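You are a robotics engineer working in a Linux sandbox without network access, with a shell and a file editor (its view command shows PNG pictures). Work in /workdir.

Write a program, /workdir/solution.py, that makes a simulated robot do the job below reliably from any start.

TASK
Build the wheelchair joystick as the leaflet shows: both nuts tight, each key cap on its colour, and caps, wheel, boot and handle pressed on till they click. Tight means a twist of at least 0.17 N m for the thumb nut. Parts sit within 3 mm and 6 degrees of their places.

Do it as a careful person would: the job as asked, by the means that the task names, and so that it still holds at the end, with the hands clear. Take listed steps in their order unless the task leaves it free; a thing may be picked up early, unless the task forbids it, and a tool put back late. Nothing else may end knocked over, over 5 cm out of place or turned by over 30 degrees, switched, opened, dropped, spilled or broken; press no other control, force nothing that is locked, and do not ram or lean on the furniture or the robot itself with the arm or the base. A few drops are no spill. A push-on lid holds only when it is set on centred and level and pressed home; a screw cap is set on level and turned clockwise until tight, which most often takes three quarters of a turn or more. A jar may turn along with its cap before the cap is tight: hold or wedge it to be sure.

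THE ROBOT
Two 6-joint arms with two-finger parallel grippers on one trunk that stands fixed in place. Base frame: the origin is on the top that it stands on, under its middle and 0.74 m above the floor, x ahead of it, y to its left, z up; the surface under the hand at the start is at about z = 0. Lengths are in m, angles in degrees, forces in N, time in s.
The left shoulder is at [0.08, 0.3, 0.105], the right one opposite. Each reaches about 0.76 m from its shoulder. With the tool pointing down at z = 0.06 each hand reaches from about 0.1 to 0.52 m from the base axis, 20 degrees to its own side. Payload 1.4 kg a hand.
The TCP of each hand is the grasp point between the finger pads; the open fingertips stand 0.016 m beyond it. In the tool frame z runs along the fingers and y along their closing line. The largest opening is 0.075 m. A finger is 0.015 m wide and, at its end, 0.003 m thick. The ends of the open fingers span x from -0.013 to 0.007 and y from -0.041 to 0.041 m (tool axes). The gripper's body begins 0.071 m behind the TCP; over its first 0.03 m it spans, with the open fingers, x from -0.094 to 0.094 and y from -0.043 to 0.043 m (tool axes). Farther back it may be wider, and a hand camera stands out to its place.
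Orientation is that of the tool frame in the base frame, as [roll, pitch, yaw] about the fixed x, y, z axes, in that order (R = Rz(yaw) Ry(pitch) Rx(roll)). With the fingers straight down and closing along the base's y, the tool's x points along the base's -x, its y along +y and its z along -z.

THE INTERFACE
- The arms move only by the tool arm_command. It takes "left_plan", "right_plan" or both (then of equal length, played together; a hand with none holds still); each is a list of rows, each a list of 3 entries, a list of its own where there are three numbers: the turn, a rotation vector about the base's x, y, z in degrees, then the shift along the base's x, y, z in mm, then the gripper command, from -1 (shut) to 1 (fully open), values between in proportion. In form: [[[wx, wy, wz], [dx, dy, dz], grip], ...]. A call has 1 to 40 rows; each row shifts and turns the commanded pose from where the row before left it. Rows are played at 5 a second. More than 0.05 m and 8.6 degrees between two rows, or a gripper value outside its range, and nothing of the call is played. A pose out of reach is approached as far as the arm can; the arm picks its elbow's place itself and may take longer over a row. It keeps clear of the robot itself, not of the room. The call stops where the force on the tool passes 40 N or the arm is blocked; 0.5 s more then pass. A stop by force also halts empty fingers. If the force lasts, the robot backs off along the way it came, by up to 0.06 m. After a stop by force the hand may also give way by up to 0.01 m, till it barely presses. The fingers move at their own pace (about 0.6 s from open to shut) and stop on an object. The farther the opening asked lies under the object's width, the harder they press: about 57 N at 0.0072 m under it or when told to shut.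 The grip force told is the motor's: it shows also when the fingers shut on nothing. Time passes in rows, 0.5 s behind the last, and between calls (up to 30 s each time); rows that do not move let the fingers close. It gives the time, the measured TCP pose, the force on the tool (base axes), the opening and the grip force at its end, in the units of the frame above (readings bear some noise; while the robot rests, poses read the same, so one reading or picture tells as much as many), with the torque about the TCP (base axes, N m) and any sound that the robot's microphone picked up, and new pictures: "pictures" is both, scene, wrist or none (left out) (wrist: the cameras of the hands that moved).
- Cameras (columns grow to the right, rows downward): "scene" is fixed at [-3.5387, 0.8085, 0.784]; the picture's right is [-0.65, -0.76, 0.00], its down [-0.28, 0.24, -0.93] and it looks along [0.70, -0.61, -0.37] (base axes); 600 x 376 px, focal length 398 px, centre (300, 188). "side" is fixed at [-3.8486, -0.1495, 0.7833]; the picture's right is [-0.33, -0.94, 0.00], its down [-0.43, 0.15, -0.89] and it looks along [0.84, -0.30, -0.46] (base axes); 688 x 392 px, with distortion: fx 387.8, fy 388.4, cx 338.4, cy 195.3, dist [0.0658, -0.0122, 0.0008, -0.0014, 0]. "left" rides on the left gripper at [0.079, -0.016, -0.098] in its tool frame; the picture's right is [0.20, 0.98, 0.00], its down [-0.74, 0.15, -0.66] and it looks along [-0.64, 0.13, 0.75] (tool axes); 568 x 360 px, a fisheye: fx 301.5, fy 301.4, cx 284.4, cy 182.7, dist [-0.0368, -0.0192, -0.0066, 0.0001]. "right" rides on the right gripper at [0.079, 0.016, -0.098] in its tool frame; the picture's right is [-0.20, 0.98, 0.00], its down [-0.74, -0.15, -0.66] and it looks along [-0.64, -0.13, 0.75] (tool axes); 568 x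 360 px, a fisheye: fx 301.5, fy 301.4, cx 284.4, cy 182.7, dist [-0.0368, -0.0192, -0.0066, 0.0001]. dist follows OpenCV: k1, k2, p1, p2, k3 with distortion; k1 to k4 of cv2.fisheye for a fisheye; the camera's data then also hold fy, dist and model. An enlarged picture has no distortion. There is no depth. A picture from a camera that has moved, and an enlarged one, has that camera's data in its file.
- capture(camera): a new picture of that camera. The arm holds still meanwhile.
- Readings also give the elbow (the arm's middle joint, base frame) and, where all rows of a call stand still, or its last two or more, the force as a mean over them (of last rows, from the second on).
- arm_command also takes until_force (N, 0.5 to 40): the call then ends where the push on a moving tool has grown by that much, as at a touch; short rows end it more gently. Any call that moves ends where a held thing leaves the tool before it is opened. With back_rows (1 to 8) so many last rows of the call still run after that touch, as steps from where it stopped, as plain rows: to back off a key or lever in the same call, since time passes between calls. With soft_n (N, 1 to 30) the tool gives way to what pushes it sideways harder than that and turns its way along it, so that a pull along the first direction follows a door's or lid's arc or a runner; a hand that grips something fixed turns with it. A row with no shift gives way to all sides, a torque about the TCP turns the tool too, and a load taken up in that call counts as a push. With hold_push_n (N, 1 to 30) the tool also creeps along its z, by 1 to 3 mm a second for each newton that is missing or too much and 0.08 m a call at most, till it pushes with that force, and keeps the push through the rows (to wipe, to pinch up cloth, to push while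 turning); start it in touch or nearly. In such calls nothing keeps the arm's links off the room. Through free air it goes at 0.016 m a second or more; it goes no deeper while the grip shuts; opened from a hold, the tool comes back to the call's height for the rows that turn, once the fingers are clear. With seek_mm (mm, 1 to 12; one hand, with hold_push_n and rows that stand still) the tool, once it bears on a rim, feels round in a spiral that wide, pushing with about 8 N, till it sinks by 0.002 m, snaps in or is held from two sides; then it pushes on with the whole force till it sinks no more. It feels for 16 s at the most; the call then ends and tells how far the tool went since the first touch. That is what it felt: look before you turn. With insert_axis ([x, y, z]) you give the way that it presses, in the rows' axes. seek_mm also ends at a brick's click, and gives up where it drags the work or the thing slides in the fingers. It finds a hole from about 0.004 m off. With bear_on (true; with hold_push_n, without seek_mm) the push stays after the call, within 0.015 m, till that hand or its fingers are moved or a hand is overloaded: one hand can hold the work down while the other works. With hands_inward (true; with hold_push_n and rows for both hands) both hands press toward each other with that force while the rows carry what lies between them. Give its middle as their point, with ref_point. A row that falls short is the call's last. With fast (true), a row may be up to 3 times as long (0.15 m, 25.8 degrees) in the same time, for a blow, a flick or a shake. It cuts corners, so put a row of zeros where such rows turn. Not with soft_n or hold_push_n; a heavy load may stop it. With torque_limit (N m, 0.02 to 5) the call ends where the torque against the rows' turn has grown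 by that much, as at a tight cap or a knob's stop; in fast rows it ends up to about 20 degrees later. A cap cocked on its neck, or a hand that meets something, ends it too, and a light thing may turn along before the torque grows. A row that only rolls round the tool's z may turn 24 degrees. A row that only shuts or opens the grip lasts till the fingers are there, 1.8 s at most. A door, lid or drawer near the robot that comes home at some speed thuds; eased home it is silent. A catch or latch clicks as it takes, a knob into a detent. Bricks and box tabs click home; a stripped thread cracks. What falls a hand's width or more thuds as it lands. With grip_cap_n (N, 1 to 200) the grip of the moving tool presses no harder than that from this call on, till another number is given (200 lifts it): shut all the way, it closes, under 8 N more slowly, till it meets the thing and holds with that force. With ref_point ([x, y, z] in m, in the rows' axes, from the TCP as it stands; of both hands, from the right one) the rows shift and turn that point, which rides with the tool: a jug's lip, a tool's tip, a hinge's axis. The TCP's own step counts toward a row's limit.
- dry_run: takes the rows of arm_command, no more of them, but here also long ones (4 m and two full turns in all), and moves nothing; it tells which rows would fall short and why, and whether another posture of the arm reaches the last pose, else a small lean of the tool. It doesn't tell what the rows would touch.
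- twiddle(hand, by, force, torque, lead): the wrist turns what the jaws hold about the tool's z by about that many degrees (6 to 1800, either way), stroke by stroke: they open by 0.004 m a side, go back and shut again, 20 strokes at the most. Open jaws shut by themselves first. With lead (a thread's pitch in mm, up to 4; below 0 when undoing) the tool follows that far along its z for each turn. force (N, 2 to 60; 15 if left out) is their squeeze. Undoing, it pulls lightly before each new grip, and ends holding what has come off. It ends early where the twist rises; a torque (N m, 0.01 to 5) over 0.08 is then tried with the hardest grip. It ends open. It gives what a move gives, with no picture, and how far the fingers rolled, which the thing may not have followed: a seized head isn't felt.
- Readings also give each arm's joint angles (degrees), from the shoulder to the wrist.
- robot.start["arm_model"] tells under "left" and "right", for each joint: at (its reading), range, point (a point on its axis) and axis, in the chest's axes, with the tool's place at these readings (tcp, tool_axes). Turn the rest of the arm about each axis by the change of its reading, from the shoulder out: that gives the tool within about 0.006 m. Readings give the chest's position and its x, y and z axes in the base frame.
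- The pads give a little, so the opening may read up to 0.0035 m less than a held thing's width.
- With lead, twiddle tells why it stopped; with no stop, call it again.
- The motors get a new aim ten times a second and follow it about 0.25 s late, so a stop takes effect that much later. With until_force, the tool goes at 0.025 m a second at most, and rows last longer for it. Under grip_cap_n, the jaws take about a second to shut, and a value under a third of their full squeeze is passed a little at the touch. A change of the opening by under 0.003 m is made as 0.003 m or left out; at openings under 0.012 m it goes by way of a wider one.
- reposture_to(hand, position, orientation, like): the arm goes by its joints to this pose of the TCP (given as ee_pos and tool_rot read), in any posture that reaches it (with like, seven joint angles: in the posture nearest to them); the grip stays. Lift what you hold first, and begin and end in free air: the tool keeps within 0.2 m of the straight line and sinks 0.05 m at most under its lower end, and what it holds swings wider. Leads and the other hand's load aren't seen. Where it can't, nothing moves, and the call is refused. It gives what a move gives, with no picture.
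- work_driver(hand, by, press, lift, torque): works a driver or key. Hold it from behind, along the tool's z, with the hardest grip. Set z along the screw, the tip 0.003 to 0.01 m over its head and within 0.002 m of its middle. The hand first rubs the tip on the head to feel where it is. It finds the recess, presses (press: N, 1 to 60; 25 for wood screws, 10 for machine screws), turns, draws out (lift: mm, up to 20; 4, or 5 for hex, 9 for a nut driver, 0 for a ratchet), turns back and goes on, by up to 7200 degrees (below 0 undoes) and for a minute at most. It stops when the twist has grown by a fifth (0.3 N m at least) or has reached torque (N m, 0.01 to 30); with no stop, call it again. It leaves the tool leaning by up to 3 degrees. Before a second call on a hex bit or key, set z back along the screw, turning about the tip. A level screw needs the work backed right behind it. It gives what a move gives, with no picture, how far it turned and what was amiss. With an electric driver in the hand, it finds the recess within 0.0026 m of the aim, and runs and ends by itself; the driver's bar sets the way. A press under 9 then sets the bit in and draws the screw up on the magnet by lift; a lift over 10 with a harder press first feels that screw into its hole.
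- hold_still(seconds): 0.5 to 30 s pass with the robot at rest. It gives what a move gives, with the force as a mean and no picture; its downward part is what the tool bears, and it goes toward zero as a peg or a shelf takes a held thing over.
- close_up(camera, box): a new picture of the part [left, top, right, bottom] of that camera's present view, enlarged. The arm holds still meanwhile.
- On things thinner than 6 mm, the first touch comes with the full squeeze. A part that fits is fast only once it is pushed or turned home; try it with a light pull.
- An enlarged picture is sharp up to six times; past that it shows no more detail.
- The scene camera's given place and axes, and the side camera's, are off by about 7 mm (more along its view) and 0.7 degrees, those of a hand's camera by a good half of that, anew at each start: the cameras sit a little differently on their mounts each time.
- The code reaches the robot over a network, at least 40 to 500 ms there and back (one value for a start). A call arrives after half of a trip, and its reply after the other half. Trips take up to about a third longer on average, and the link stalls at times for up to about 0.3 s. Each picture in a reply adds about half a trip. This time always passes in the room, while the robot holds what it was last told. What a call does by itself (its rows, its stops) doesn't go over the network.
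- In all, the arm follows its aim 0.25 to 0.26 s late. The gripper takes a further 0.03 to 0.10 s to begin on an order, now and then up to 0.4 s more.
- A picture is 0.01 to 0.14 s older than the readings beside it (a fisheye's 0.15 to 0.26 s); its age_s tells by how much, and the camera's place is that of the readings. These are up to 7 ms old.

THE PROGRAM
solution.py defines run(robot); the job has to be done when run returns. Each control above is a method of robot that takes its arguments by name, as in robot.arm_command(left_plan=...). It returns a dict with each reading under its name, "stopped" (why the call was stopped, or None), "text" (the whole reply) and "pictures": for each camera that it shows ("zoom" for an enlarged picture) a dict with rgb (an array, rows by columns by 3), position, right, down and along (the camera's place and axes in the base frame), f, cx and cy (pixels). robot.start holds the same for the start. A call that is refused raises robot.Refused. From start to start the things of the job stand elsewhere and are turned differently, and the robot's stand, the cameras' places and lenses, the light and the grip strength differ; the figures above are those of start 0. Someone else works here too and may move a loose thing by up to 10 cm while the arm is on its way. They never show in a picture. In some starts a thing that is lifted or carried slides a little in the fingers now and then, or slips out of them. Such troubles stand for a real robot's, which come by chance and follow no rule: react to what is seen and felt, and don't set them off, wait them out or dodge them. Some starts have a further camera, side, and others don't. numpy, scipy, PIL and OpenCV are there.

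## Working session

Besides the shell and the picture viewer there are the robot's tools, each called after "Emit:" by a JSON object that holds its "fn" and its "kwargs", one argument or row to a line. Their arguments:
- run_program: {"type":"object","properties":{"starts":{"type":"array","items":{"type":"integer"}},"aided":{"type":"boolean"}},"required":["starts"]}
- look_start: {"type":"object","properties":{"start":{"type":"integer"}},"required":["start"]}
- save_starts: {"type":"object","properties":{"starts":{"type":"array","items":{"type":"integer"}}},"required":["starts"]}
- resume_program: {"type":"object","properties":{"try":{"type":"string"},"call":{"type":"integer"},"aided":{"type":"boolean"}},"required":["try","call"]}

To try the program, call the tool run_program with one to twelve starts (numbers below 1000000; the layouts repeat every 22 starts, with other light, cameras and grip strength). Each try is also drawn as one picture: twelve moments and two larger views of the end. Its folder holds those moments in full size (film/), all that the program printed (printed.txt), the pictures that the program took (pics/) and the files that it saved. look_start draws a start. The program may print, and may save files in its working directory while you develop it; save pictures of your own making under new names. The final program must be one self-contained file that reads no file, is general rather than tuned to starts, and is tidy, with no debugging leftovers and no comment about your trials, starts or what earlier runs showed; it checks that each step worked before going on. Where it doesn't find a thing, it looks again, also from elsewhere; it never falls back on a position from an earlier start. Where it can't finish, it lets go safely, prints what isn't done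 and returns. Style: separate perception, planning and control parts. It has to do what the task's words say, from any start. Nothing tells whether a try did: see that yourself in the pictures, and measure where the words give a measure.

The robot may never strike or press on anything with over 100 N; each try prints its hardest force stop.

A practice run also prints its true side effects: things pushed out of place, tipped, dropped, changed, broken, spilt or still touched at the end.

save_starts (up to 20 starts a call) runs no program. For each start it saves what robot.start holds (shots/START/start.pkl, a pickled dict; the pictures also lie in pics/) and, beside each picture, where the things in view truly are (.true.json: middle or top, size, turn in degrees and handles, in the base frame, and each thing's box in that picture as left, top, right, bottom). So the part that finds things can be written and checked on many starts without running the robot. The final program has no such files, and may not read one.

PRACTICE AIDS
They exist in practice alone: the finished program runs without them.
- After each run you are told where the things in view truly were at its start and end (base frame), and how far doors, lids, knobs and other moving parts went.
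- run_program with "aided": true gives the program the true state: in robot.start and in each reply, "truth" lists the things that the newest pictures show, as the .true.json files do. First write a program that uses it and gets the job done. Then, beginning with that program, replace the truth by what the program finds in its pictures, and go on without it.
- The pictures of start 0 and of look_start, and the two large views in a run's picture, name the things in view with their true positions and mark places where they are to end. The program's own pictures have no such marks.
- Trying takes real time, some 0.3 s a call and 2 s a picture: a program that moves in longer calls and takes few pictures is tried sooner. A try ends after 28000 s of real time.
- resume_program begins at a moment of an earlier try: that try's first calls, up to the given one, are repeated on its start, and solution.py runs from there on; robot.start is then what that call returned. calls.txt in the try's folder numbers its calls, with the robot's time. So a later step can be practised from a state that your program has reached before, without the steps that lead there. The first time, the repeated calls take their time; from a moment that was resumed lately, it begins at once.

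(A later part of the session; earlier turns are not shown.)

View /tmp/a.png

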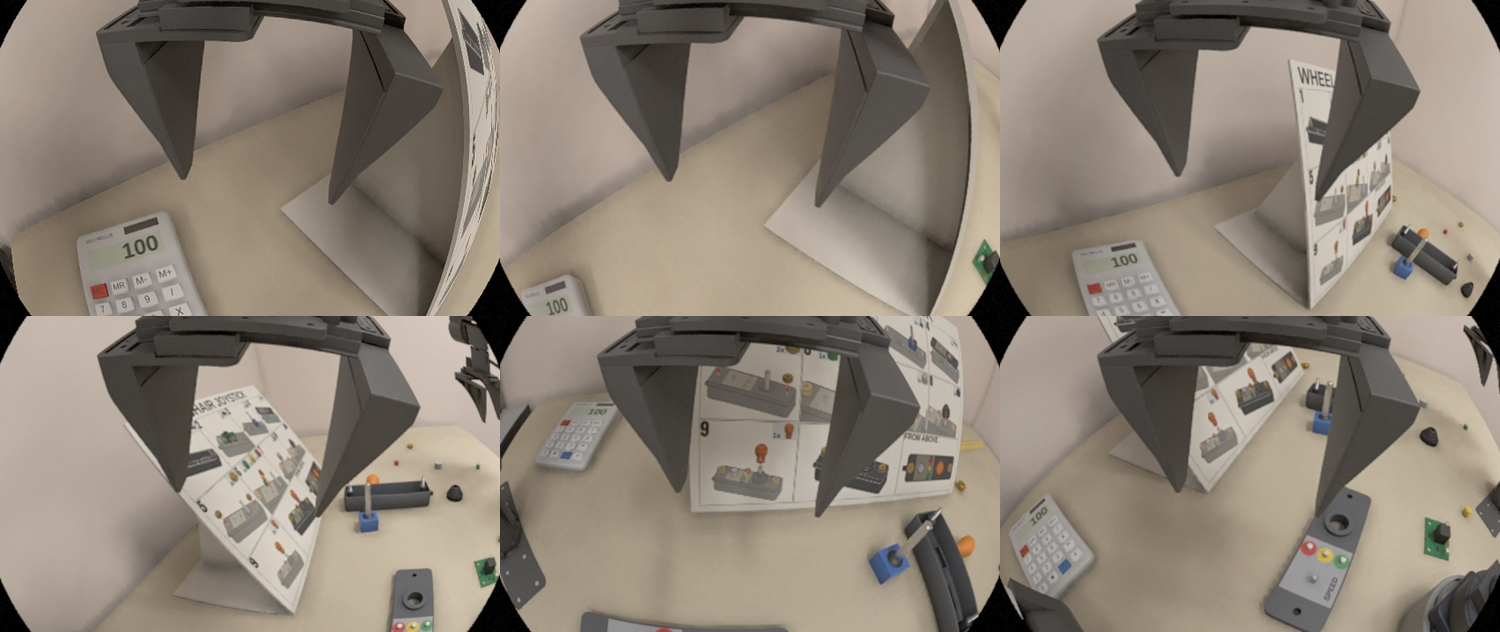

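```bash
cd /workdir; ls; wc -l src/*.py dev/*.py; cat build.py; cat src/a_geometry.py src/b_arm_model.py
```

```text
build.py
dev
pics
runs
shots
solution.py
src
start0
  165 src/a_geometry.py
   99 src/b_arm_model.py
  142 src/b_models.py
  191 src/c_pictures.py
  164 src/d_calibration.py
   59 src/e_world.py
   91 src/f_planning.py
  109 src/g_control.py
   53 src/h_job.py
   56 dev/ba0.py
   48 dev/ba1.py
    6 dev/col.py
   30 dev/env.py
   41 dev/harness.py
    7 dev/lay.py
   87 dev/lib0.py
   10 dev/m0.py
   24 dev/m_case.py
   31 dev/m_fing.py
   33 dev/m_parts.py
   20 dev/m_round.py
   12 dev/m_round2.py
   34 dev/meas.py
   18 dev/mont.py
   16 dev/p007.py
   17 dev/plot.py
   14 dev/sv.py
   29 dev/t_cal.py
    2 dev/x_survey.py
 1608 total
import glob,sys,re
src=''.join(open(f).read() for f in sorted(glob.glob('/workdir/src/*.py')))
if sys.argv[1]=='final':
    out=''.join(l for l in src.splitlines(True) if '# DEBUG' not in l).rstrip()+'\n'
else:
    out='import os\nos.environ["OMP_NUM_THREADS"]=os.environ["OPENBLAS_NUM_THREADS"]="1"\n'+src+open('/workdir/dev/harness.py').read()+open(sys.argv[1]).read()
open('/workdir/solution.py','w').write(out); compile(out,'solution.py','exec')
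"""Builds the wheelchair joystick with two arms and their hand cameras.

The file has five parts: geometry, part models, perception, planning and control; the job itself comes last.
Poses are 4 x 4 matrices and lengths are in metres; only the part drawings are in millimetres.
"""
import copy
import functools
import itertools

import cv2
import numpy as np
from scipy import sparse
from scipy.linalg import block_diag
from scipy.ndimage import gaussian_filter1d
from scipy.sparse.csgraph import connected_components
from scipy.spatial import ConvexHull
from scipy.spatial.transform import Rotation

MM = 0.001
DEG = np.pi / 180


class Setback(Exception):
    """A step did not work; the caller may look again and retry."""


# ======================================================================================================================
# Geometry
# ======================================================================================================================

def pose(position=(0, 0, 0), rotation=None):
    result = np.eye(4)
    result[:3, 3] = position
    if rotation is not None:
        result[:3, :3] = rotation
    return result


def turn(vector):
    return cv2.Rodrigues(np.asarray(vector, float))[0]


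def turn_vector(rotation):
    return Rotation.from_matrix(rotation[:3, :3]).as_rotvec()


def shift(x=0.0, y=0.0, z=0.0):
    return pose((x, y, z))


def about(axis, degrees):
    return pose(rotation=turn(np.eye(3)["xyz".index(axis)] * degrees * DEG))


def flat_pose(x, y, yaw=0.0, z=0.0):
    return shift(x, y, z) @ about("z", yaw)


def inverse(frame):
    return pose(-frame[:3, 3] @ frame[:3, :3], frame[:3, :3].T)


def apply(frame, points):
    return np.asarray(points) @ frame[:3, :3].T + frame[:3, 3]


def nudge(frame, step):
    """The frame turned by step[:3] about its own origin and shifted by step[3:], both in the outer axes."""
    return pose(frame[:3, 3] + step[3:], turn(step[:3]) @ frame[:3, :3])


def step_between(start, end):
    return np.r_[turn_vector(end[:3, :3] @ start[:3, :3].T), end[:3, 3] - start[:3, 3]]


def distance(one, other):
    return float(np.linalg.norm(one[:2, 3] - other[:2, 3]))


def yaw_of(frame):
    return np.arctan2(frame[1, 0], frame[0, 0]) / DEG


def tilt_of(frame):
    return np.arccos(np.clip(frame[2, 2], -1, 1)) / DEG


def wrap(degrees, period=360):
    return (degrees + period / 2) % period - period / 2


def unit(vectors):
    return vectors / np.maximum(np.linalg.norm(vectors, axis=-1, keepdims=True), 1e-12)


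def square_up(matrix):
    u, _, v = np.linalg.svd(matrix)
    return u @ v


def cross_matrices(vectors):
    return np.cross(np.eye(3), vectors[..., None, :])


class Piece:
    """A convex piece of a thing, drawn in millimetres. Its outline is looked for in pictures if it is traced."""

    def __init__(self, points, colour, traced=True):
        self.points = np.asarray(points, float) * MM
        self.colour, self.traced = colour, traced
        hull = ConvexHull(self.points)
        self.planes, face = np.unique(hull.equations.round(7), axis=0, return_inverse=True)
        edges = [(*np.delete(corners, k), face[i], face[j])
                 for i, (corners, neighbours) in enumerate(zip(hull.simplices, hull.neighbors))
                 for k, j in enumerate(neighbours) if i < j and face[i] != face[j]]
        self.edges = np.array(edges)
        self.centre = (self.points.min(0) + self.points.max(0)) / 2
        self.radius = np.linalg.norm(self.points - self.centre, axis=1).max()

    def outline(self, eye):
        """The two ends of every edge on the outline as seen from the eye."""
        facing = self.planes[:, :3] @ eye + self.planes[:, 3] > 0
        edges = self.edges[facing[self.edges[:, 2]] != facing[self.edges[:, 3]]]
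        return self.points[edges[:, 0]], self.points[edges[:, 1]]

    def hit(self, eye, rays):
        """How far each unit ray from the eye goes till it meets the piece; infinite where it misses."""
        depth = np.full(len(rays), np.inf)
        offset = self.centre - eye
        near = np.flatnonzero(offset @ offset - (rays @ offset) ** 2 < self.radius ** 2)
        if len(near):
            slope = rays[near] @ self.planes[:, :3].T
            reach = -(self.planes[:, :3] @ eye + self.planes[:, 3]) / np.where(slope == 0, 1e-12, slope)
            enter = np.where(slope < 0, reach, -np.inf).max(1)
            leave = np.where(slope >= 0, reach, np.inf).min(1)
            depth[near] = np.where((enter < leave) & (enter > 0), enter, np.inf)
        return depth

    def gap(self, points):
        """A lower bound on each point's distance from the piece; negative inside."""
        return (points @ self.planes[:, :3].T + self.planes[:, 3]).max(1)


def lathe(profile, x=0.0, y=0.0, sides=32):
    """The corners of a round body, from (radius, height) pairs."""
    angles = np.arange(sides) * 2 * np.pi / sides
    return [(x + r * np.cos(a), y + r * np.sin(a), z) for r, z in profile for a in angles]


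def slab(length, width, corner, levels, x=0.0, y=0.0):
    """The corners of a box with rounded upright edges, from (inset, height) pairs."""
    points = []
    for (inset, z), quarter in itertools.product(levels, range(4)):
        sx, sy = [(1, 1), (-1, 1), (-1, -1), (1, -1)][quarter]
        radius = max(corner - inset, 0.0)
        for a in (quarter + np.linspace(0, 1, 6 if corner > 2 else 3)) * np.pi / 2:
            points.append((x + sx * (length / 2 - inset - radius) + radius * np.cos(a),
                           y + sy * (width / 2 - inset - radius) + radius * np.sin(a), z))
    return points


def block(length, width, bottom, top, x=0.0, y=0.0):
    return [(x + i * length / 2, y + j * width / 2, z) for i in (-1, 1) for j in (-1, 1) for z in (bottom, top)]


DOWN = pose(rotation=np.diag([-1.0, 1.0, -1.0]))


class Linkage:
    """An arm's joints: base turn, shoulder, elbow, wrist pitch, wrist sway and roll, all in radians."""

    def __init__(self, model, chest):
        point, axis = np.array(model["point"]) + chest, np.array(model["axis"])
        tool = pose(np.array(model["tcp"]) + chest, square_up(np.array(model["tool_axes"]).T))
        self.base = np.array([point[0, 0], point[0, 1], point[1, 2]])
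        self.shoulder = np.linalg.norm(point[1] - self.base)
        self.upper, self.fore = np.linalg.norm(point[3] - point[1]), np.linalg.norm(point[4] - point[3])
        self.crank = (model["at"][1] + model["at"][3]) * DEG - np.arccos((point[4, 2] - point[3, 2]) / self.fore)
        along = unit(np.cross(axis[4], axis[5]))
        drop = along * ((point[5] - point[4]) @ along)
        self.drop = np.linalg.norm(drop)
        self.wrist = apply(inverse(tool), point[4] + drop) * (1, 0, 1)
        limits = np.array(model["range"])[[0, 1, 3, 4, 5, 6]]
        limits[0] = np.sort(limits[0] * np.sign(axis[0, 2]))
        limits[4] -= 90
        self.limits = limits * DEG

    def joints(self, angles):
        """The tool's pose, and a point on and the direction of each joint's axis."""
        heading = turn((0, 0, angles[0]))
        pitches = np.cumsum(angles[1:4]) - (0, self.crank, 0)
        links = np.c_[np.sin(pitches), np.zeros(3), np.cos(pitches)] * [[self.upper], [self.fore], [self.drop]]
        points = self.base + np.cumsum(np.r_[[(0, 0, 0), (self.shoulder, 0, 0)], links, [(0, 0, 0)]], 0) @ heading.T
        pitched = heading @ turn((0, pitches[2] - np.pi, 0))
        rotation = pitched @ turn((angles[4], 0, 0)) @ DOWN[:3, :3] @ turn((0, 0, angles[5]))
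        axes = np.array([(0, 0, 1), heading[:, 1], heading[:, 1], heading[:, 1], pitched[:, 0], rotation[:, 2]])
        return pose(points[5] - rotation @ self.wrist, rotation), points, axes

    def tool(self, angles):
        return self.joints(angles)[0]

    def angles(self, tool):
        """The joint angles for a tool pose, or None if it is too far away. Joint limits are not heeded."""
        wrist = apply(tool, self.wrist) - self.base
        heading = np.arctan2(wrist[1], wrist[0])
        local = turn((0, 0, -heading)) @ tool[:3, :3]
        sway, pitch = np.arcsin(np.clip(local[1, 2], -1, 1)), np.arctan2(-local[0, 2], -local[2, 2])
        roll = np.arctan2(local[1, 0], local[1, 1])
        out = np.hypot(wrist[0], wrist[1]) - self.shoulder + self.drop * np.sin(pitch)
        up = wrist[2] + self.drop * np.cos(pitch)
        cosine = (out ** 2 + up ** 2 - self.upper ** 2 - self.fore ** 2) / (2 * self.upper * self.fore)
        if abs(cosine) > 0.995:
            return None
        bend = np.arccos(cosine)
        shoulder = np.arctan2(out, up) - np.arctan2(self.fore * np.sin(bend), self.upper + self.fore * cosine)
        return np.array([heading, shoulder, bend + self.crank, pitch + np.pi - shoulder - bend - self.crank, sway, roll])

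    def loads(self, angles):
        """A rough measure of the weight that each joint bears, in N m."""
        tool, points, axes = self.joints(angles)
        centres = np.r_[(points[1:4] + points[2:5]) / 2, [apply(tool, (-0.035, 0, -0.12))]]
        weights = np.array([12.0, 9.0, 6.0, 9.0])[:, None] * (0, 0, -1)
        return np.array([axis @ np.cross(centres[first:] - point, weights[first:]).sum(0)
                         for point, axis, first in zip(points, axes, (0, 0, 1, 2, 3, 3))])


class Calibration:
    """How an arm truly stands for given motor readings: joint offsets, sag under weight, and the camera's seat."""

    SAG = np.array([0.0, 0.05, 0.15, 0.6, 1.1, 0.0]) * DEG
    SPREAD = np.r_[np.full(6, 2.5 * DEG), np.array([0.001, 0.08, 0.12, 0.4, 0.6, 0.001]) * DEG]

    def __init__(self, linkage, mount):
        self.linkage = linkage
        self.told_mount = self.mount = self.seen_mount = mount
        self.mount_information = np.diag(np.repeat([0.4 * DEG, 4 * MM], 3) ** -2)
        self.values = np.zeros(12)
        self.table_colour = None

    def error(self, angles):
        return self.values[:6] + (self.SAG + self.values[6:]) * self.linkage.loads(angles)

    def true_tool(self, angles):
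        return self.linkage.tool(angles + self.error(angles))

    def motor_angles(self, tool):
        """The motor angles that bring the true tool to a pose, or None."""
        angles = self.linkage.angles(tool)
        return None if angles is None else angles - self.error(angles - self.values[:6])

    def angles_of(self, picture):
        return self.linkage.angles(picture.told @ inverse(self.told_mount))

    def place(self, picture):
        picture.camera = self.true_tool(self.angles_of(picture)) @ self.mount

    def camera_slopes(self, angles, play):
        """The camera's pose, and how it moves with the twelve values and with its seat."""
        tool, points, axes = self.linkage.joints(angles + self.error(angles) + play)
        camera = tool @ self.mount
        joints = np.c_[axes, np.cross(axes, camera[:3, 3] - points)].T
        return camera, np.c_[joints, joints * self.linkage.loads(angles), np.kron(np.eye(2), tool[:3, :3])]
```

```bash
cd /workdir; cat src/b_models.py src/c_pictures.py
```

```text
# ======================================================================================================================
# Part models. Colours are relative to the table top's.
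# ======================================================================================================================

TABLE = np.ones(3)
DARK = np.array([0.27, 0.30, 0.36])
BLACK = np.array([0.21, 0.22, 0.26])
SHELL = np.array([0.32, 0.36, 0.46])
PANEL = np.array([0.72, 0.80, 0.99])
PALE = np.array([0.95, 1.03, 1.24])
STEEL = np.array([1.05, 1.12, 1.32])
BRASS = np.array([0.85, 0.66, 0.20])
BLUE = np.array([0.28, 0.52, 1.10])
ORANGE = np.array([1.15, 0.63, 0.25])
RED = np.array([0.88, 0.28, 0.29])
YELLOW = np.array([1.10, 0.98, 0.26])
GREEN = np.array([0.30, 0.68, 0.40])
LACQUER = np.array([0.22, 0.50, 0.32])
OPEN = 75 * MM


@functools.lru_cache(maxsize=40)
def hand_model(opening):
    """The fingers and the gripper's body in the tool frame, for an opening in millimetres."""
    def level(z, back, front_thickness, back_thickness):
        face = 1.33 * (16 - z) / 50
        return [(back, face, z), (6, face, z), (6, front_thickness, z), (back, back_thickness, z)]

    tip = level(15.7, -5.3, 1.9, 1.5) + [(5.4, 1.6, 16)] + level(14.7, -6.3, 2.7, 2.5)
    levels = [tip, level(-10, -29.8, 7, 4.5), level(-25, -44, 13.3, 8), level(-46, -68, 22.7, 12),
              level(-72, -94, 24, 20)]
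    pieces = [Piece([(x, side * (y + opening / 2), z) for x, y, z in levels[k] + levels[k + 1]], DARK, k < 3)
              for side in (-1, 1) for k in range(4)]
    return pieces + [Piece(block(104, 88, -130, -66, x=-42), DARK, False)]


def hand_points(opening):
    """Points along the hand's lower edges and under its body and camera, for checking clearance."""
    levels = np.array([(16, -6, 3), (-10, -30, 7), (-25, -44, 13.5), (-46, -68, 23), (-68, -94, 24)])
    heights = np.arange(16, -69, -6.0)
    back, thickness = (np.interp(-heights, -levels[:, 0], levels[:, k]) for k in (1, 2))
    fingers = [(x, side * (opening / MM / 2 + y), z) for z, b, t in zip(heights, back, thickness)
               for x, y in ((6, 0), (6, t), (b, 0), (b, 0.7 * t), (b / 2 + 3, t)) for side in (-1, 1)]
    body = itertools.product(np.linspace(-94, 12, 9), np.linspace(-56, 56, 9), (-70,))
    camera = itertools.product(np.linspace(30, 100, 6), np.linspace(-38, 38, 7), (-72,))
    return np.array(fingers + list(body) + list(camera)) * MM


class Grip:
    """Where the fingers take a part, in millimetres: their tips' height, the width, and the hand's possible yaws."""

    def __init__(self, tips, width, yaws, x=0.0, y=0.0):
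        self.point = np.array([x, y, tips + 16]) * MM
        self.width, self.yaws = width * MM, yaws


class Kind:
    """A kind of part. Its frame lies in the middle of its underside; 'period' is the yaw after which it repeats."""

    def __init__(self, name, pieces, period, grips, sign):
        self.name, self.pieces, self.period, self.grips = name, pieces, period, grips
        self.sign = pieces[sign]
        self.corners = np.concatenate([piece.points for piece in pieces])
        self.low, self.high = self.corners.min(0), self.corners.max(0)
        self.box = np.array(list(itertools.product(*zip(self.low, self.high))))
        self.skin = np.array(list(itertools.product(
            *(np.linspace(a, b, 2 + int((b - a) / (12 * MM))) for a, b in zip(self.low[:2], self.high[:2])),
            (self.low[2], self.high[2]))))


def disc(radius, z, x=0.0, y=0.0):
    return lathe([(radius, z - 0.02), (radius, z)], x, y)


def peg(radius, bottom, top, chamfer, x=0.0, y=0.0):
    return lathe([(radius, bottom), (radius, top - chamfer), (radius - chamfer, top)], x, y)


ANY_YAW = tuple(range(0, 360, 15))
STUDS = (-76.9, 76.9)
KEYS = {"green": (GREEN, -18), "yellow": (YELLOW, 0), "red": (RED, 18)}

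CASE_SHELL = np.array(slab(180, 56, 7.9, [(3.1, 0), (0.4, 2.8), (0, 34.2), (0.75, 35)]))

CASE = Kind("case", [
    Piece(CASE_SHELL[CASE_SHELL[:, 2] < 3], DARK),
    *(Piece(CASE_SHELL[CASE_SHELL[:, 0] * side > 0], DARK) for side in (-1, 1)),
    *(Piece(CASE_SHELL[CASE_SHELL[:, 1] * side > 24.5], DARK) for side in (-1, 1)),
    *(Piece(lathe([(6.5, 3), (6.5, 35)], x, sides=12), DARK, False) for x in STUDS),
    Piece([(-90 - z, y, x + 17.5) for x, y, z in lathe([(4.8, -1), (4.8, 11.8)], sides=16)], BLACK),
    *(Piece(peg(3, 35.5, 55.6, 0.8, x), STEEL) for x in STUDS),
], 360, [Grip(12, 56, (0, 180), x) for x in (0, -25, 25, -45, 45)], 0)

BOARD = Kind("circuit board", [
    Piece(block(58, 42, 0, 1.6), LACQUER),
    Piece(slab(17.8, 17.8, 0.7, [(0, 1.6), (0, 19.2), (0.5, 19.7)], y=-1.9), BLACK),
    *(Piece(peg(3.4, 1.6, 10.7, 0.4, x, -12), STEEL) for x in (-21, 21)),
    *(Piece(disc(2.6, 1.65, x, 13), 0.7 * TABLE, False) for x in (-21, 21)),
], 360, [Grip(7, 18, (0, 180, 90, 270), y=-2)], 0)

UNIT = Kind("stick unit", [
    Piece(slab(32, 32, 0.6, [(0, 0), (0, 22.8), (0.4, 23.2)]), BLUE),
    Piece(lathe([(11, 23.2), (10.2, 25.2), (8.2, 27), (5, 28.2)]), BLACK),
    Piece(peg(5, 28.2, 85.6, 1), np.array([0.95, 0.98, 1.08])),
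], 90, [Grip(58, 10, ANY_YAW)], 0)

COVER = Kind("cover", [
    Piece(slab(180, 56, 8.1, [(0, 0), (0, 9.3), (0.6, 9.9)]), SHELL),
    Piece(block(64, 52, 9.9, 9.95, x=-30), PANEL),
    *(Piece(disc(8.3, 10, -12, y), colour) for colour, y in KEYS.values()),
    *(Piece(peg(3, 10, 15.8, 1, -12, y), PALE) for _, y in KEYS.values()),
    Piece(peg(3, 10, 18.8, 1.3, -43), PANEL),
    Piece(lathe([(16.3, 9.9), (16.3, 15)], 30), SHELL),
], 360, [Grip(2, 56, (0, 180), x) for x in (0, -20, 20, -40, 40)], 1)

NUT = Kind("thumb nut", [
    Piece(lathe([(10.3, 3.4), (10.8, 3.9), (10.8, 12.5), (10.3, 13)]), BRASS),
    Piece(disc(3.27, 13.05), np.array([0.4, 0.2, 0.05])),
    Piece(lathe([(7, 0), (7, 3.4)]), 0.6 * BRASS, False),
], 0, [Grip(4, 21.5, ANY_YAW)], 0)

CAPS = {name: Kind(name + " cap", [Piece(lathe([(6.8, 0), (7.1, 0.3), (7.1, 10.9), (5.9, 12.2)]), colour)], 0,
                   [Grip(3.5, 14, ANY_YAW)], 0) for name, (colour, _) in KEYS.items()}

WHEEL = Kind("speed wheel", [Piece(peg(10.8, 0, 16, 1.3), PALE)], 0, [Grip(4.5, 21.5, ANY_YAW)], 0)

BOOT = Kind("rubber boot", [
    Piece(lathe([(20.5, 0), (20.5, 8.4), (16, 11)]), BLACK),
    Piece(lathe([(16.3, 10.5), (18.4, 12.6), (13.4, 15.2)]), BLACK),
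    Piece(lathe([(13.5, 15), (15.5, 17), (10.5, 19.7)]), BLACK),
    Piece(lathe([(10, 20), (11.9, 22), (6.3, 26)]), BLACK),
], 0, [Grip(2, 41, ANY_YAW)], 0)

HANDLE = Kind("handle", [
    Piece(lathe([(10.2, 0), (10, 16)]), ORANGE),
    Piece(lathe([(10, 16), (15, 29), (16, 39), (12.6, 46.7), (5.6, 50)]), ORANGE),
], 0, [Grip(27, 32, ANY_YAW)], 1)
HANDLE_LYING = shift(z=14.5 * MM) @ about("y", 79.5) @ shift(z=-25 * MM)

LEAFLET_WIDTH, LEAFLET_LEAN = 0.42, 26.8


# ======================================================================================================================
# Perception: pictures, and fitting a model's outline to them
# ======================================================================================================================

OPPONENT = np.array([[1, 1, 1], [4.5, -4.5, 0], [-2.25, -2.25, 4.5]], np.float32) / 3


class Picture:
    """A hand camera's picture. Its camera pose is the best known one; 'told' is the one from the motors."""

    def __init__(self, data):
        self.rgb = data["rgb"]
        self.size = np.array(self.rgb.shape[1::-1])
        self.focal = np.array([data["f"], data.get("fy", data["f"])])
        self.middle = np.array([data["cx"], data["cy"]]) - 0.5
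        self.fisheye = np.r_[data["dist"][::-1], 1] if data.get("model") == "fisheye" else None
        self.told = pose(data["position"], square_up(np.array([data["right"], data["down"], data["along"]]).T))
        self.camera = self.told
        self.calibration = self.table_colour = self.told_tool = self.opening = None

    def colours(self):
        """Brightness, redness and blueness relative to the table top."""
        return (self.rgb / self.table_colour).astype(np.float32) @ OPPONENT.T

    @property
    def tool(self):
        return self.camera @ inverse(self.calibration.mount)

    @property
    def hand(self):
        return hand_model(round(self.opening / MM)), self.tool

    def pixels(self, points):
        local = apply(inverse(self.camera), np.atleast_2d(points))
        off = np.maximum(np.hypot(local[:, 0], local[:, 1]), 1e-12)
        angle = np.minimum(np.arctan2(off, local[:, 2]), 1.35)
        radius = np.tan(angle) if self.fisheye is None else angle * np.polyval(self.fisheye, angle ** 2)
        return local[:, :2] * (radius / off)[:, None] * self.focal + self.middle

    def local_rays(self, pixels):
        flat = (np.atleast_2d(pixels) - self.middle) / self.focal
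        radius = np.maximum(np.hypot(flat[:, 0], flat[:, 1]), 1e-12)
        angle = np.arctan(radius)
        if self.fisheye is not None:
            for _ in range(8):
                angle = np.minimum(radius / np.polyval(self.fisheye, angle ** 2), 1.35)
        return np.c_[flat * (np.sin(angle) / radius)[:, None], np.cos(angle)]

    def rays(self, pixels):
        return self.local_rays(pixels) @ self.camera[:3, :3].T

    def on_level(self, pixels, height):
        """Where the pixels' rays meet a level plane."""
        rays = self.rays(pixels)
        return self.camera[:3, 3] + rays * (height - self.camera[2, 3]) / np.minimum(rays[:, 2:], -1e-3)

    def inside(self, pixels, margin=2.0):
        result = np.all((pixels > margin) & (pixels < self.size - 1 - margin), axis=1)
        if self.fisheye is not None:
            result &= np.linalg.norm((pixels - self.middle) / self.focal, axis=1) < 0.9
        return result

    def sample(self, pixels):
        grid = np.asarray(pixels, np.float32).reshape(len(pixels), -1, 2)
        values = cv2.remap(self.colours, grid, None, cv2.INTER_LINEAR, borderMode=cv2.BORDER_REPLICATE)
        return values.reshape(*np.shape(pixels)[:-1], 3)

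    def scale_at(self, point):
        """Pixels per metre at a point."""
        return self.focal[0] / np.linalg.norm(point - self.camera[:3, 3])


def first_hits(scene, eye, rays):
    """For each ray: the distance, the colour and the identity of the first piece that it meets, or of the table."""
    depth = np.full(len(rays), np.inf)
    colour = np.tile(TABLE, (len(rays), 1))
    identity = np.zeros(len(rays), np.int64)
    for pieces, frame in scene:
        local_eye, local_rays = apply(inverse(frame), eye), rays @ frame[:3, :3]
        for piece in pieces:
            reach = piece.hit(local_eye, local_rays)
            nearer = reach < depth
            depth[nearer], colour[nearer], identity[nearer] = reach[nearer], piece.colour, id(piece)
    return depth, colour, identity


def visible_outline(picture, pieces, frame, others, spacing=4.0):
    """Outline points that can be seen: place, direction, outward picture normal and expected colour step."""
    eye = picture.camera[:3, 3]
    rows = []
    for piece in (piece for piece in pieces if piece.traced):
        starts, ends = (apply(frame, corners) for corners in piece.outline(apply(inverse(frame), eye)))
        lengths = np.linalg.norm(picture.pixels(ends) - picture.pixels(starts), axis=1)
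        bounds = np.cumsum(np.minimum(lengths, 2000))
        marks = np.arange(spacing / 2, bounds[-1] if len(bounds) else 0, spacing)
        if len(marks):
            edge = np.searchsorted(bounds, marks)
            share = (bounds[edge] - marks) / np.minimum(lengths, 2000)[edge]
            rows.append((starts[edge] + share[:, None] * (ends - starts)[edge], unit(ends - starts)[edge],
                         np.tile(apply(frame, piece.centre), (len(marks), 1)),
                         np.tile(piece.colour, (len(marks), 1))))
    if not rows:
        return (np.zeros((0, 3)),) * 4
    points, directions, centres, own = (np.concatenate(column) for column in zip(*rows))
    keep = picture.inside(picture.pixels(points), 4)
    points, directions, centres, own = points[keep], directions[keep], centres[keep], own[keep]
    outward = unit(np.cross(directions, points - eye))
    outward *= np.sign(np.sum(outward * (points - centres), axis=1))[:, None]
    reach = np.linalg.norm(points - eye, axis=1)
    margin = np.maximum(1.5 * reach / picture.focal[0], 0.5 * MM)[:, None]
    scene = [(pieces, frame)] + list(others)
    depth_in, colour_in, _ = first_hits(scene, eye, unit(points - outward * margin - eye))
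    depth_out, colour_out, _ = first_hits(scene, eye, unit(points + outward * margin - eye))
    step = (colour_out - own) @ OPPONENT.T
    seen = (np.abs(colour_in - own).sum(1) < 0.2) & (np.linalg.norm(step, axis=1) > 0.17)
    seen &= (depth_in > reach - 8 * MM) & (depth_out > reach - 2.5 * margin[:, 0])
    return points[seen], directions[seen], outward[seen], step[seen]


def find_edges(picture, points, directions, outward, steps, search):
    """Looks across the outline for the expected colour step. Gives the edge's rays and which were found."""
    pixels = picture.pixels(points)
    along = unit(picture.pixels(points + directions * 1e-4) - pixels)
    normal = along[:, ::-1] * (1, -1)
    normal *= np.sign(np.sum(normal * (picture.pixels(points + outward * 1e-4) - pixels), axis=1))[:, None]
    span = max(search * picture.scale_at(points.mean(0)), 2.5)
    pitch = max(0.5, span / 30)
    offsets = np.arange(-span - 3, span + 3 + pitch, pitch)
    lines = pixels[:, None] + normal[:, None] * offsets[:, None]
    colours = sum(picture.sample(lines + along[:, None] * side) for side in (-1.3, 0, 1.3)) / 3
    profile = np.einsum("nkc,nc->nk", colours, steps / np.sum(steps ** 2, axis=1, keepdims=True))
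    blur = max(0.9, 0.13 * MM * picture.scale_at(points.mean(0)), pitch) / pitch
    slope = gaussian_filter1d(profile, blur, axis=1, order=1, mode="nearest") * blur * 2.5
    peaks = (slope[:, 1:-1] >= slope[:, :-2]) & (slope[:, 1:-1] > slope[:, 2:]) & (np.abs(offsets[1:-1]) <= span)
    merit = np.where(peaks, np.minimum(slope[:, 1:-1], 0.6) * (1 - 0.5 * (offsets[1:-1] / span) ** 2), 0)
    best, rows = merit.argmax(1) + 1, np.arange(len(points))
    before, top, after = slope[rows, best - 1], slope[rows, best], slope[rows, best + 1]
    offset = offsets[best] + pitch * np.clip((after - before) / np.maximum(4 * top - 2 * before - 2 * after, 1e-9),
                                             -0.5, 0.5)
    return picture.rays(pixels + normal * offset[:, None]), merit.max(1) > 0.11


class Fit:
    """A fitted pose, the share of its visible outline that lies on edges, and what the edges tell of the pose."""

    def __init__(self, frame, support, length, information):
        self.pose, self.support, self.length, self.information = frame, support, length, information

    def good(self, support=0.6, length=15 * MM):
        return self.support >= support and self.length >= length


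def fit_outline(pictures, pieces, prior, spread, others=(), searches=(4 * MM, 2 * MM, 1 * MM, 0.6 * MM), axes=None):
    """Moves a model from its prior pose till its outline lies on the pictures' edges.

    spread holds the prior's deviations: three turns in degrees and three shifts in millimetres, along axes.
    """
    basis = np.kron(np.eye(2), np.eye(3) if axes is None else axes[:3, :3])
    stiffness = basis @ np.diag((np.array(spread, float) * np.repeat([DEG, MM], 3)) ** -2) @ basis.T
    frame, fit = prior, Fit(prior, 0.0, 0.0, np.zeros((6, 6)))
    for search in searches:
        rows, expected = [], 0.0
        for picture in pictures:
            points, directions, outward, steps = visible_outline(picture, pieces, frame, others)
            if len(points) >= 4:
                rays, found = find_edges(picture, points, directions, outward, steps, search)
                eye = picture.camera[:3, 3]
                pixel = np.linalg.norm(points - eye, axis=1) / picture.focal[0]
                expected += 4 * pixel.sum()
                rows.append(np.c_[apply(inverse(frame), points), unit(np.cross(directions, rays)),
                                  np.tile(eye, (len(points), 1)), pixel][found])
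        if sum(map(len, rows)) < 4:
            return Fit(frame, 0.0, 0.0, np.zeros((6, 6)))
        local, normals, eyes, pixel = np.split(np.concatenate(rows), [3, 6, 9], axis=1)
        pixel = pixel[:, 0]
        noise = 0.08 * MM + 0.3 * pixel
        for width in (1.0, 0.6, 0.35, 0.25, 0.2):
            points = apply(frame, local)
            errors = np.sum((points - eyes) * normals, axis=1)
            slopes = np.c_[np.cross(points - frame[:3, 3], normals), normals]
            share = 1 / (1 + (errors / np.maximum(search * width, 1.3 * noise)) ** 2) ** 2
            weights = share * np.minimum(4 * pixel / (4 * MM), 0.5) / noise ** 2
            information = slopes.T @ (slopes * weights[:, None])
            pull = slopes.T @ (weights * errors) + stiffness @ step_between(prior, frame)
            frame = nudge(frame, -np.linalg.solve(information + stiffness, pull))
        length = 4 * pixel[np.abs(errors) < 0.25 * MM + 0.7 * pixel].sum()
        fit = Fit(frame, length / expected, length, information)
    return fit
```

```bash
cd /workdir; cat src/d_calibration.py src/e_world.py
```

```text
# ======================================================================================================================
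# Perception: calibrating the arms from what their cameras see of the room
# ======================================================================================================================

def features(picture, hand):
    """Rays and descriptors of the picture's landmarks, leaving out those on the hand itself."""
    grey = cv2.cvtColor(picture.rgb, cv2.COLOR_RGB2GRAY)
    keys, descriptors = cv2.SIFT_create(900, contrastThreshold=0.012).detectAndCompute(grey, None)
    if not keys:
        return np.zeros((0, 3)), np.zeros((0, 128), np.float32)
    pixels = np.array([key.pt for key in keys]) - 0.25
    keep = picture.inside(pixels, 5)
    for offset in ((-8, 4), (8, 4), (0, 10)):
        keep &= np.isinf(first_hits([hand], picture.camera[:3, 3], picture.rays(pixels + offset))[0])
    return picture.local_rays(pixels[keep]), np.sqrt(descriptors / descriptors.sum(1, keepdims=True))[keep]


def matches(one, other):
    """The pairs of landmarks that two pictures share."""
    if min(len(one.marks), len(other.marks)) < 10:
        return []
    likeness = one.descriptors @ other.descriptors.T
    second, best = np.partition(likeness, -2, axis=1)[:, -2:].T
    i = np.flatnonzero(1 - best < 0.56 * (1 - second))
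    j = likeness.argmax(1)[i]
    planes = unit(np.cross(other.camera[:3, 3] - one.camera[:3, 3], one.marks[i] @ one.camera[:3, :3].T))
    likely = np.abs(np.sum(planes * (other.marks[j] @ other.camera[:3, :3].T), axis=1)) < 0.15
    i, j = i[likely], j[likely]
    if len(i) < 10:
        return []
    flat = [marks[:, :2] / marks[:, 2:] for marks in (one.marks[i], other.marks[j])]
    agreed = cv2.findEssentialMat(*flat, np.eye(3), cv2.RANSAC, 0.99, 0.003, 100)[1]
    return [] if agreed is None or agreed.sum() < 10 else np.c_[i, j][agreed[:, 0] > 0]


def tracks(pictures):
    """Landmarks seen in three pictures or more: their rough places, and (picture, landmark, ray) per sighting."""
    first = np.cumsum([0] + [len(picture.marks) for picture in pictures])
    pairs = [(0, 0)]
    for a, b in itertools.combinations(range(len(pictures)), 2):
        pairs += [(first[a] + i, first[b] + j) for i, j in matches(pictures[a], pictures[b])]
    graph = sparse.coo_matrix((np.ones(len(pairs)), np.transpose(pairs)), shape=(first[-1], first[-1]))
    label = connected_components(graph, directed=False)[1]
    view = np.repeat(np.arange(len(pictures)), np.diff(first))
    marks = np.concatenate([picture.marks for picture in pictures])
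    cameras = np.array([picture.camera for picture in pictures])
    points, sightings = [], []
    for members in (np.flatnonzero(label == k) for k in np.flatnonzero(np.bincount(label) >= 3)):
        eyes = cameras[view[members], :3, 3]
        rays = np.einsum("nij,nj->ni", cameras[view[members], :3, :3], marks[members])
        across = np.eye(3) - rays[:, :, None] * rays[:, None]
        point = np.linalg.solve(across.sum(0) + 1e-9 * np.eye(3), np.einsum("nij,nj->i", across, eyes))
        reach = np.linalg.norm(point - eyes, axis=1)
        if (len(set(view[members])) == len(members) and 0.15 < reach.min() < 1.2
                and np.linalg.norm(unit(point - eyes) - rays, axis=1).max() < 0.12):
            sightings += [(view[k], len(points), *marks[k]) for k in members]
            points.append(point)
    return np.reshape(points, (-1, 3)), np.reshape(sightings, (-1, 5))


def block_rows(blocks, columns, count):
    """A sparse matrix with one block in each block row."""
    shape = (len(blocks) * blocks.shape[1], count * blocks.shape[2])
    return sparse.bsr_matrix((blocks, columns, np.arange(len(blocks) + 1)), shape=shape).tocsr()


def calibrate(pictures):
    """Adjusts the arms' calibrations and the landmarks till all sightings agree. Gives the well-fixed landmarks."""
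    points, sightings = tracks(pictures)
    if len(points) < 25:
        raise Setback("too few landmarks in view to calibrate the arms")
    view, mark = sightings[:, :2].T.astype(int)
    arms = list(dict.fromkeys(picture.calibration for picture in pictures))
    angles = [picture.calibration.angles_of(picture) for picture in pictures]
    play, shared = np.zeros((len(pictures), 6)), 18 * len(arms)
    stiffness = block_diag(*(block_diag(np.diag(arm.SPREAD ** -2), arm.mount_information) for arm in arms),
                           np.eye(play.size) / (0.1 * DEG) ** 2)
    for round_ in range(24):
        slopes = np.zeros((len(pictures), 6, len(stiffness)))
        for k, picture in enumerate(pictures):
            picture.camera, own = picture.calibration.camera_slopes(angles[k], play[k])
            first = 18 * arms.index(picture.calibration)
            slopes[k, :, first:first + 18], slopes[k, :, shared + 6 * k:shared + 6 * k + 6] = own, own[:, :6]
        slopes = slopes.reshape(play.size, -1)
        cameras = np.array([picture.camera for picture in pictures])[view]
        rays = np.einsum("nij,nj->ni", cameras[:, :3, :3], sightings[:, 2:])
        offsets = points[mark] - cameras[:, :3, 3]
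        errors = np.linalg.norm(unit(offsets) - rays, axis=1)
        weights = 1 / np.sqrt(1 + (errors / max(0.0023, 0.1 * 0.6 ** round_)) ** 2) / 0.0015
        across = np.eye(3) - unit(offsets)[:, :, None] * unit(offsets)[:, None]
        across /= np.linalg.norm(offsets, axis=1)[:, None, None]
        by_view = block_rows(np.concatenate([cross_matrices(rays), -across], 2) * weights[:, None, None], view,
                             len(pictures))
        by_point = block_rows(across * weights[:, None, None], mark, len(points))
        residual = ((unit(offsets) - rays) * weights[:, None]).ravel()
        firmness = np.tile(10 * np.eye(3), (len(points), 1, 1))
        np.add.at(firmness, mark, across @ across * weights[:, None, None] ** 2)
        blur = np.sqrt(np.trace(np.linalg.inv(firmness), axis1=1, axis2=2))
        on_table = (round_ > 12) / (1 + (points[:, 2] / (1.5 * MM)) ** 2) ** 2 / (1.5 * MM) ** 2
        firmness[:, 2, 2] += on_table
        point_pull = by_point.T @ residual + np.outer(on_table * points[:, 2], (0, 0, 1)).ravel()
        give = block_rows(np.linalg.inv(firmness), np.arange(len(points)), len(points))
        coupling = by_view.T @ by_point
        information = slopes.T @ (by_view.T @ by_view - coupling @ give @ coupling.T).toarray() @ slopes + stiffness
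        state = np.r_[np.ravel([np.r_[arm.values, step_between(arm.seen_mount, arm.mount)] for arm in arms]),
                      play.ravel()]
        pull = slopes.T @ (by_view.T @ residual - coupling @ (give @ point_pull)) + stiffness @ state
        step = -np.linalg.solve(information, pull)
        points = points - (give @ (point_pull + coupling.T @ (slopes @ step))).reshape(-1, 3)
        play += step[shared:].reshape(-1, 6)
        for arm, own in zip(arms, step[:shared].reshape(-1, 18)):
            arm.values, arm.mount = arm.values + own[:12], nudge(arm.mount, own[12:])
    calibrate.debug = (np.linalg.inv(information), errors, play)  # DEBUG
    return points[(blur < 12 * MM) & (np.bincount(mark, errors < 0.004) >= 3)]


def learn_hand(calibration, pictures):
    """Learns from pictures with open fingers where the camera sits on its hand, and notes their landmarks."""
    mounts = [inverse(picture.told_tool) @ picture.told for picture in pictures]
    calibration.told_mount = nudge(mounts[0], np.median([step_between(mounts[0], mount) for mount in mounts], 0))
    calibration.mount = calibration.seen_mount = calibration.told_mount
    learn_table_colour(calibration, pictures)
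    hand = hand_model(round(OPEN / MM))
    typical = copy.copy(pictures[0])
    typical.camera = calibration.told_mount
    typical.colours = np.percentile([picture.colours for picture in pictures], 60, axis=0).astype(np.float32)
    fits = [fit_outline([typical], hand, shift(x * MM, y * MM), (0.01, 0.01, 0.01, 6, 6, 6),
                        searches=np.array([6, 4, 3, 2, 1]) * MM) for x in (-5, 0, 5) for y in (-4, 4)]
    fit = max(fits, key=lambda fit: fit.support)
    log("fingers", fit.pose[:3, 3] / MM, fit.support)  # DEBUG
    if fit.good():
        calibration.mount = calibration.seen_mount = inverse(fit.pose) @ calibration.told_mount
        at_fingers = np.block([[np.eye(3), np.zeros((3, 3))], [cross_matrices(calibration.mount[:3, 3]), np.eye(3)]])
        calibration.mount_information = at_fingers.T @ np.diag(np.repeat([0.35 * DEG, 0.6 * MM], 3) ** -2) @ at_fingers
    for picture in pictures:
        calibration.place(picture)
        picture.marks, picture.descriptors = features(picture, (hand, picture.tool))


def tint(rgb):
    return np.log(rgb[..., ::2] + 4.0) - np.log(rgb[..., 1:2] + 4.0)


def learn_table_colour(calibration, pictures):
    """Most of what lies straight below the camera is bare table: that gives its hue for this camera."""
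    samples = []
    for picture in pictures:
        calibration.place(picture)
        pixels = np.mgrid[8:picture.size[0]:8, 8:picture.size[1]:8].reshape(2, -1).T
        pixels = pixels[picture.inside(pixels) & (picture.rays(pixels)[:, 2] < -0.8)]
        samples.append(picture.rgb[pixels[:, 1], pixels[:, 0]])
    calibration.table_colour = np.median(np.concatenate(samples), axis=0)
    for picture in pictures:
        weigh_light(picture)


def weigh_light(picture):
    """Notes how bright the table top is in this picture, since the exposure changes."""
    usual = picture.calibration.table_colour
    rgb = cv2.blur(picture.rgb, (5, 5))[::5, ::5].reshape(-1, 3)
    bare = rgb[(np.abs(tint(rgb) - tint(usual)).max(1) < 0.05) & (rgb[:, 1] > 0.3 * np.percentile(rgb[:, 1], 95))]
    picture.table_colour = np.median(bare, axis=0) if len(bare) > 0.03 * len(rgb) else 1.3 * usual


# ======================================================================================================================
# Perception: what stands where
# ======================================================================================================================

class Thing:
    def __init__(self, kind, frame):
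        self.kind, self.pose = kind, frame
        self.built = False

    @property
    def body(self):
        return self.kind.pieces, self.pose


class World:
    """What is known of the table top."""

    def __init__(self, arms):
        self.arms, self.things = arms, []
        post = [Piece(lathe([(55, 0), (55, 600)], sides=12), DARK, False)]
        self.mast = (post, np.eye(4))
        self.pedestals = {arm.name: ([Piece(lathe([(62, 0), (62, 150)], sides=12), DARK, False)],
                                     shift(*arm.linkage.base[:2])) for arm in arms}
        self.leaflet = []

    @property
    def fixtures(self):
        return [self.mast, *self.pedestals.values(), *self.leaflet]

    def obstacles(self, arm, ignore=()):
        others = [(hand_model(round(OPEN / MM)), other.tool) for other in self.arms if other is not arm]
        return self.fixtures + others + [thing.body for thing in self.things
                                         if thing is not arm.held and thing not in ignore]


def find_leaflet(landmarks):
    """The leaning leaflet, as a wedge that surely holds it, from the landmarks printed on it."""
    points = landmarks[(landmarks[:, 2] > 0.015) & (landmarks[:, 2] < 0.28) & (landmarks[:, 0] > 0.1)
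                       & (np.linalg.norm(landmarks[:, :2], axis=1) < 1.0)]
    lean, best = np.tan(LEAFLET_LEAN * DEG), (12, None)
    for yaw in np.arange(0, 360, 0.5):
        local = apply(about("z", -yaw), points)
        depth = local[:, 1] - lean * local[:, 2]
        together = np.abs(depth - depth[:, None]) < 6 * MM
        count = (together & (depth > 0.1)).sum(1)
        if len(points) and count.max() > best[0]:
            on = together[count.argmax()]
            best = count.max(), (yaw, np.median(depth[on]), np.sort(local[on, 0]))
    if best[1] is None:
        return []
    yaw, depth, sideways = best[1]
    middle = np.median(sideways)
    sideways = sideways[np.abs(sideways - middle) < 0.75 * LEAFLET_WIDTH]
    low, high = sideways[1] - 0.01, sideways[-2] + 0.01
    ends = np.array([min(low, high - LEAFLET_WIDTH), max(high, low + LEAFLET_WIDTH)]) / MM
    wedge = Piece([(x, y, z) for x in ends for y, z in ((-3, 0), (133, 268), (196, 0))], PALE, False)
    return [([wedge], about("z", yaw) @ shift(y=depth))]
```

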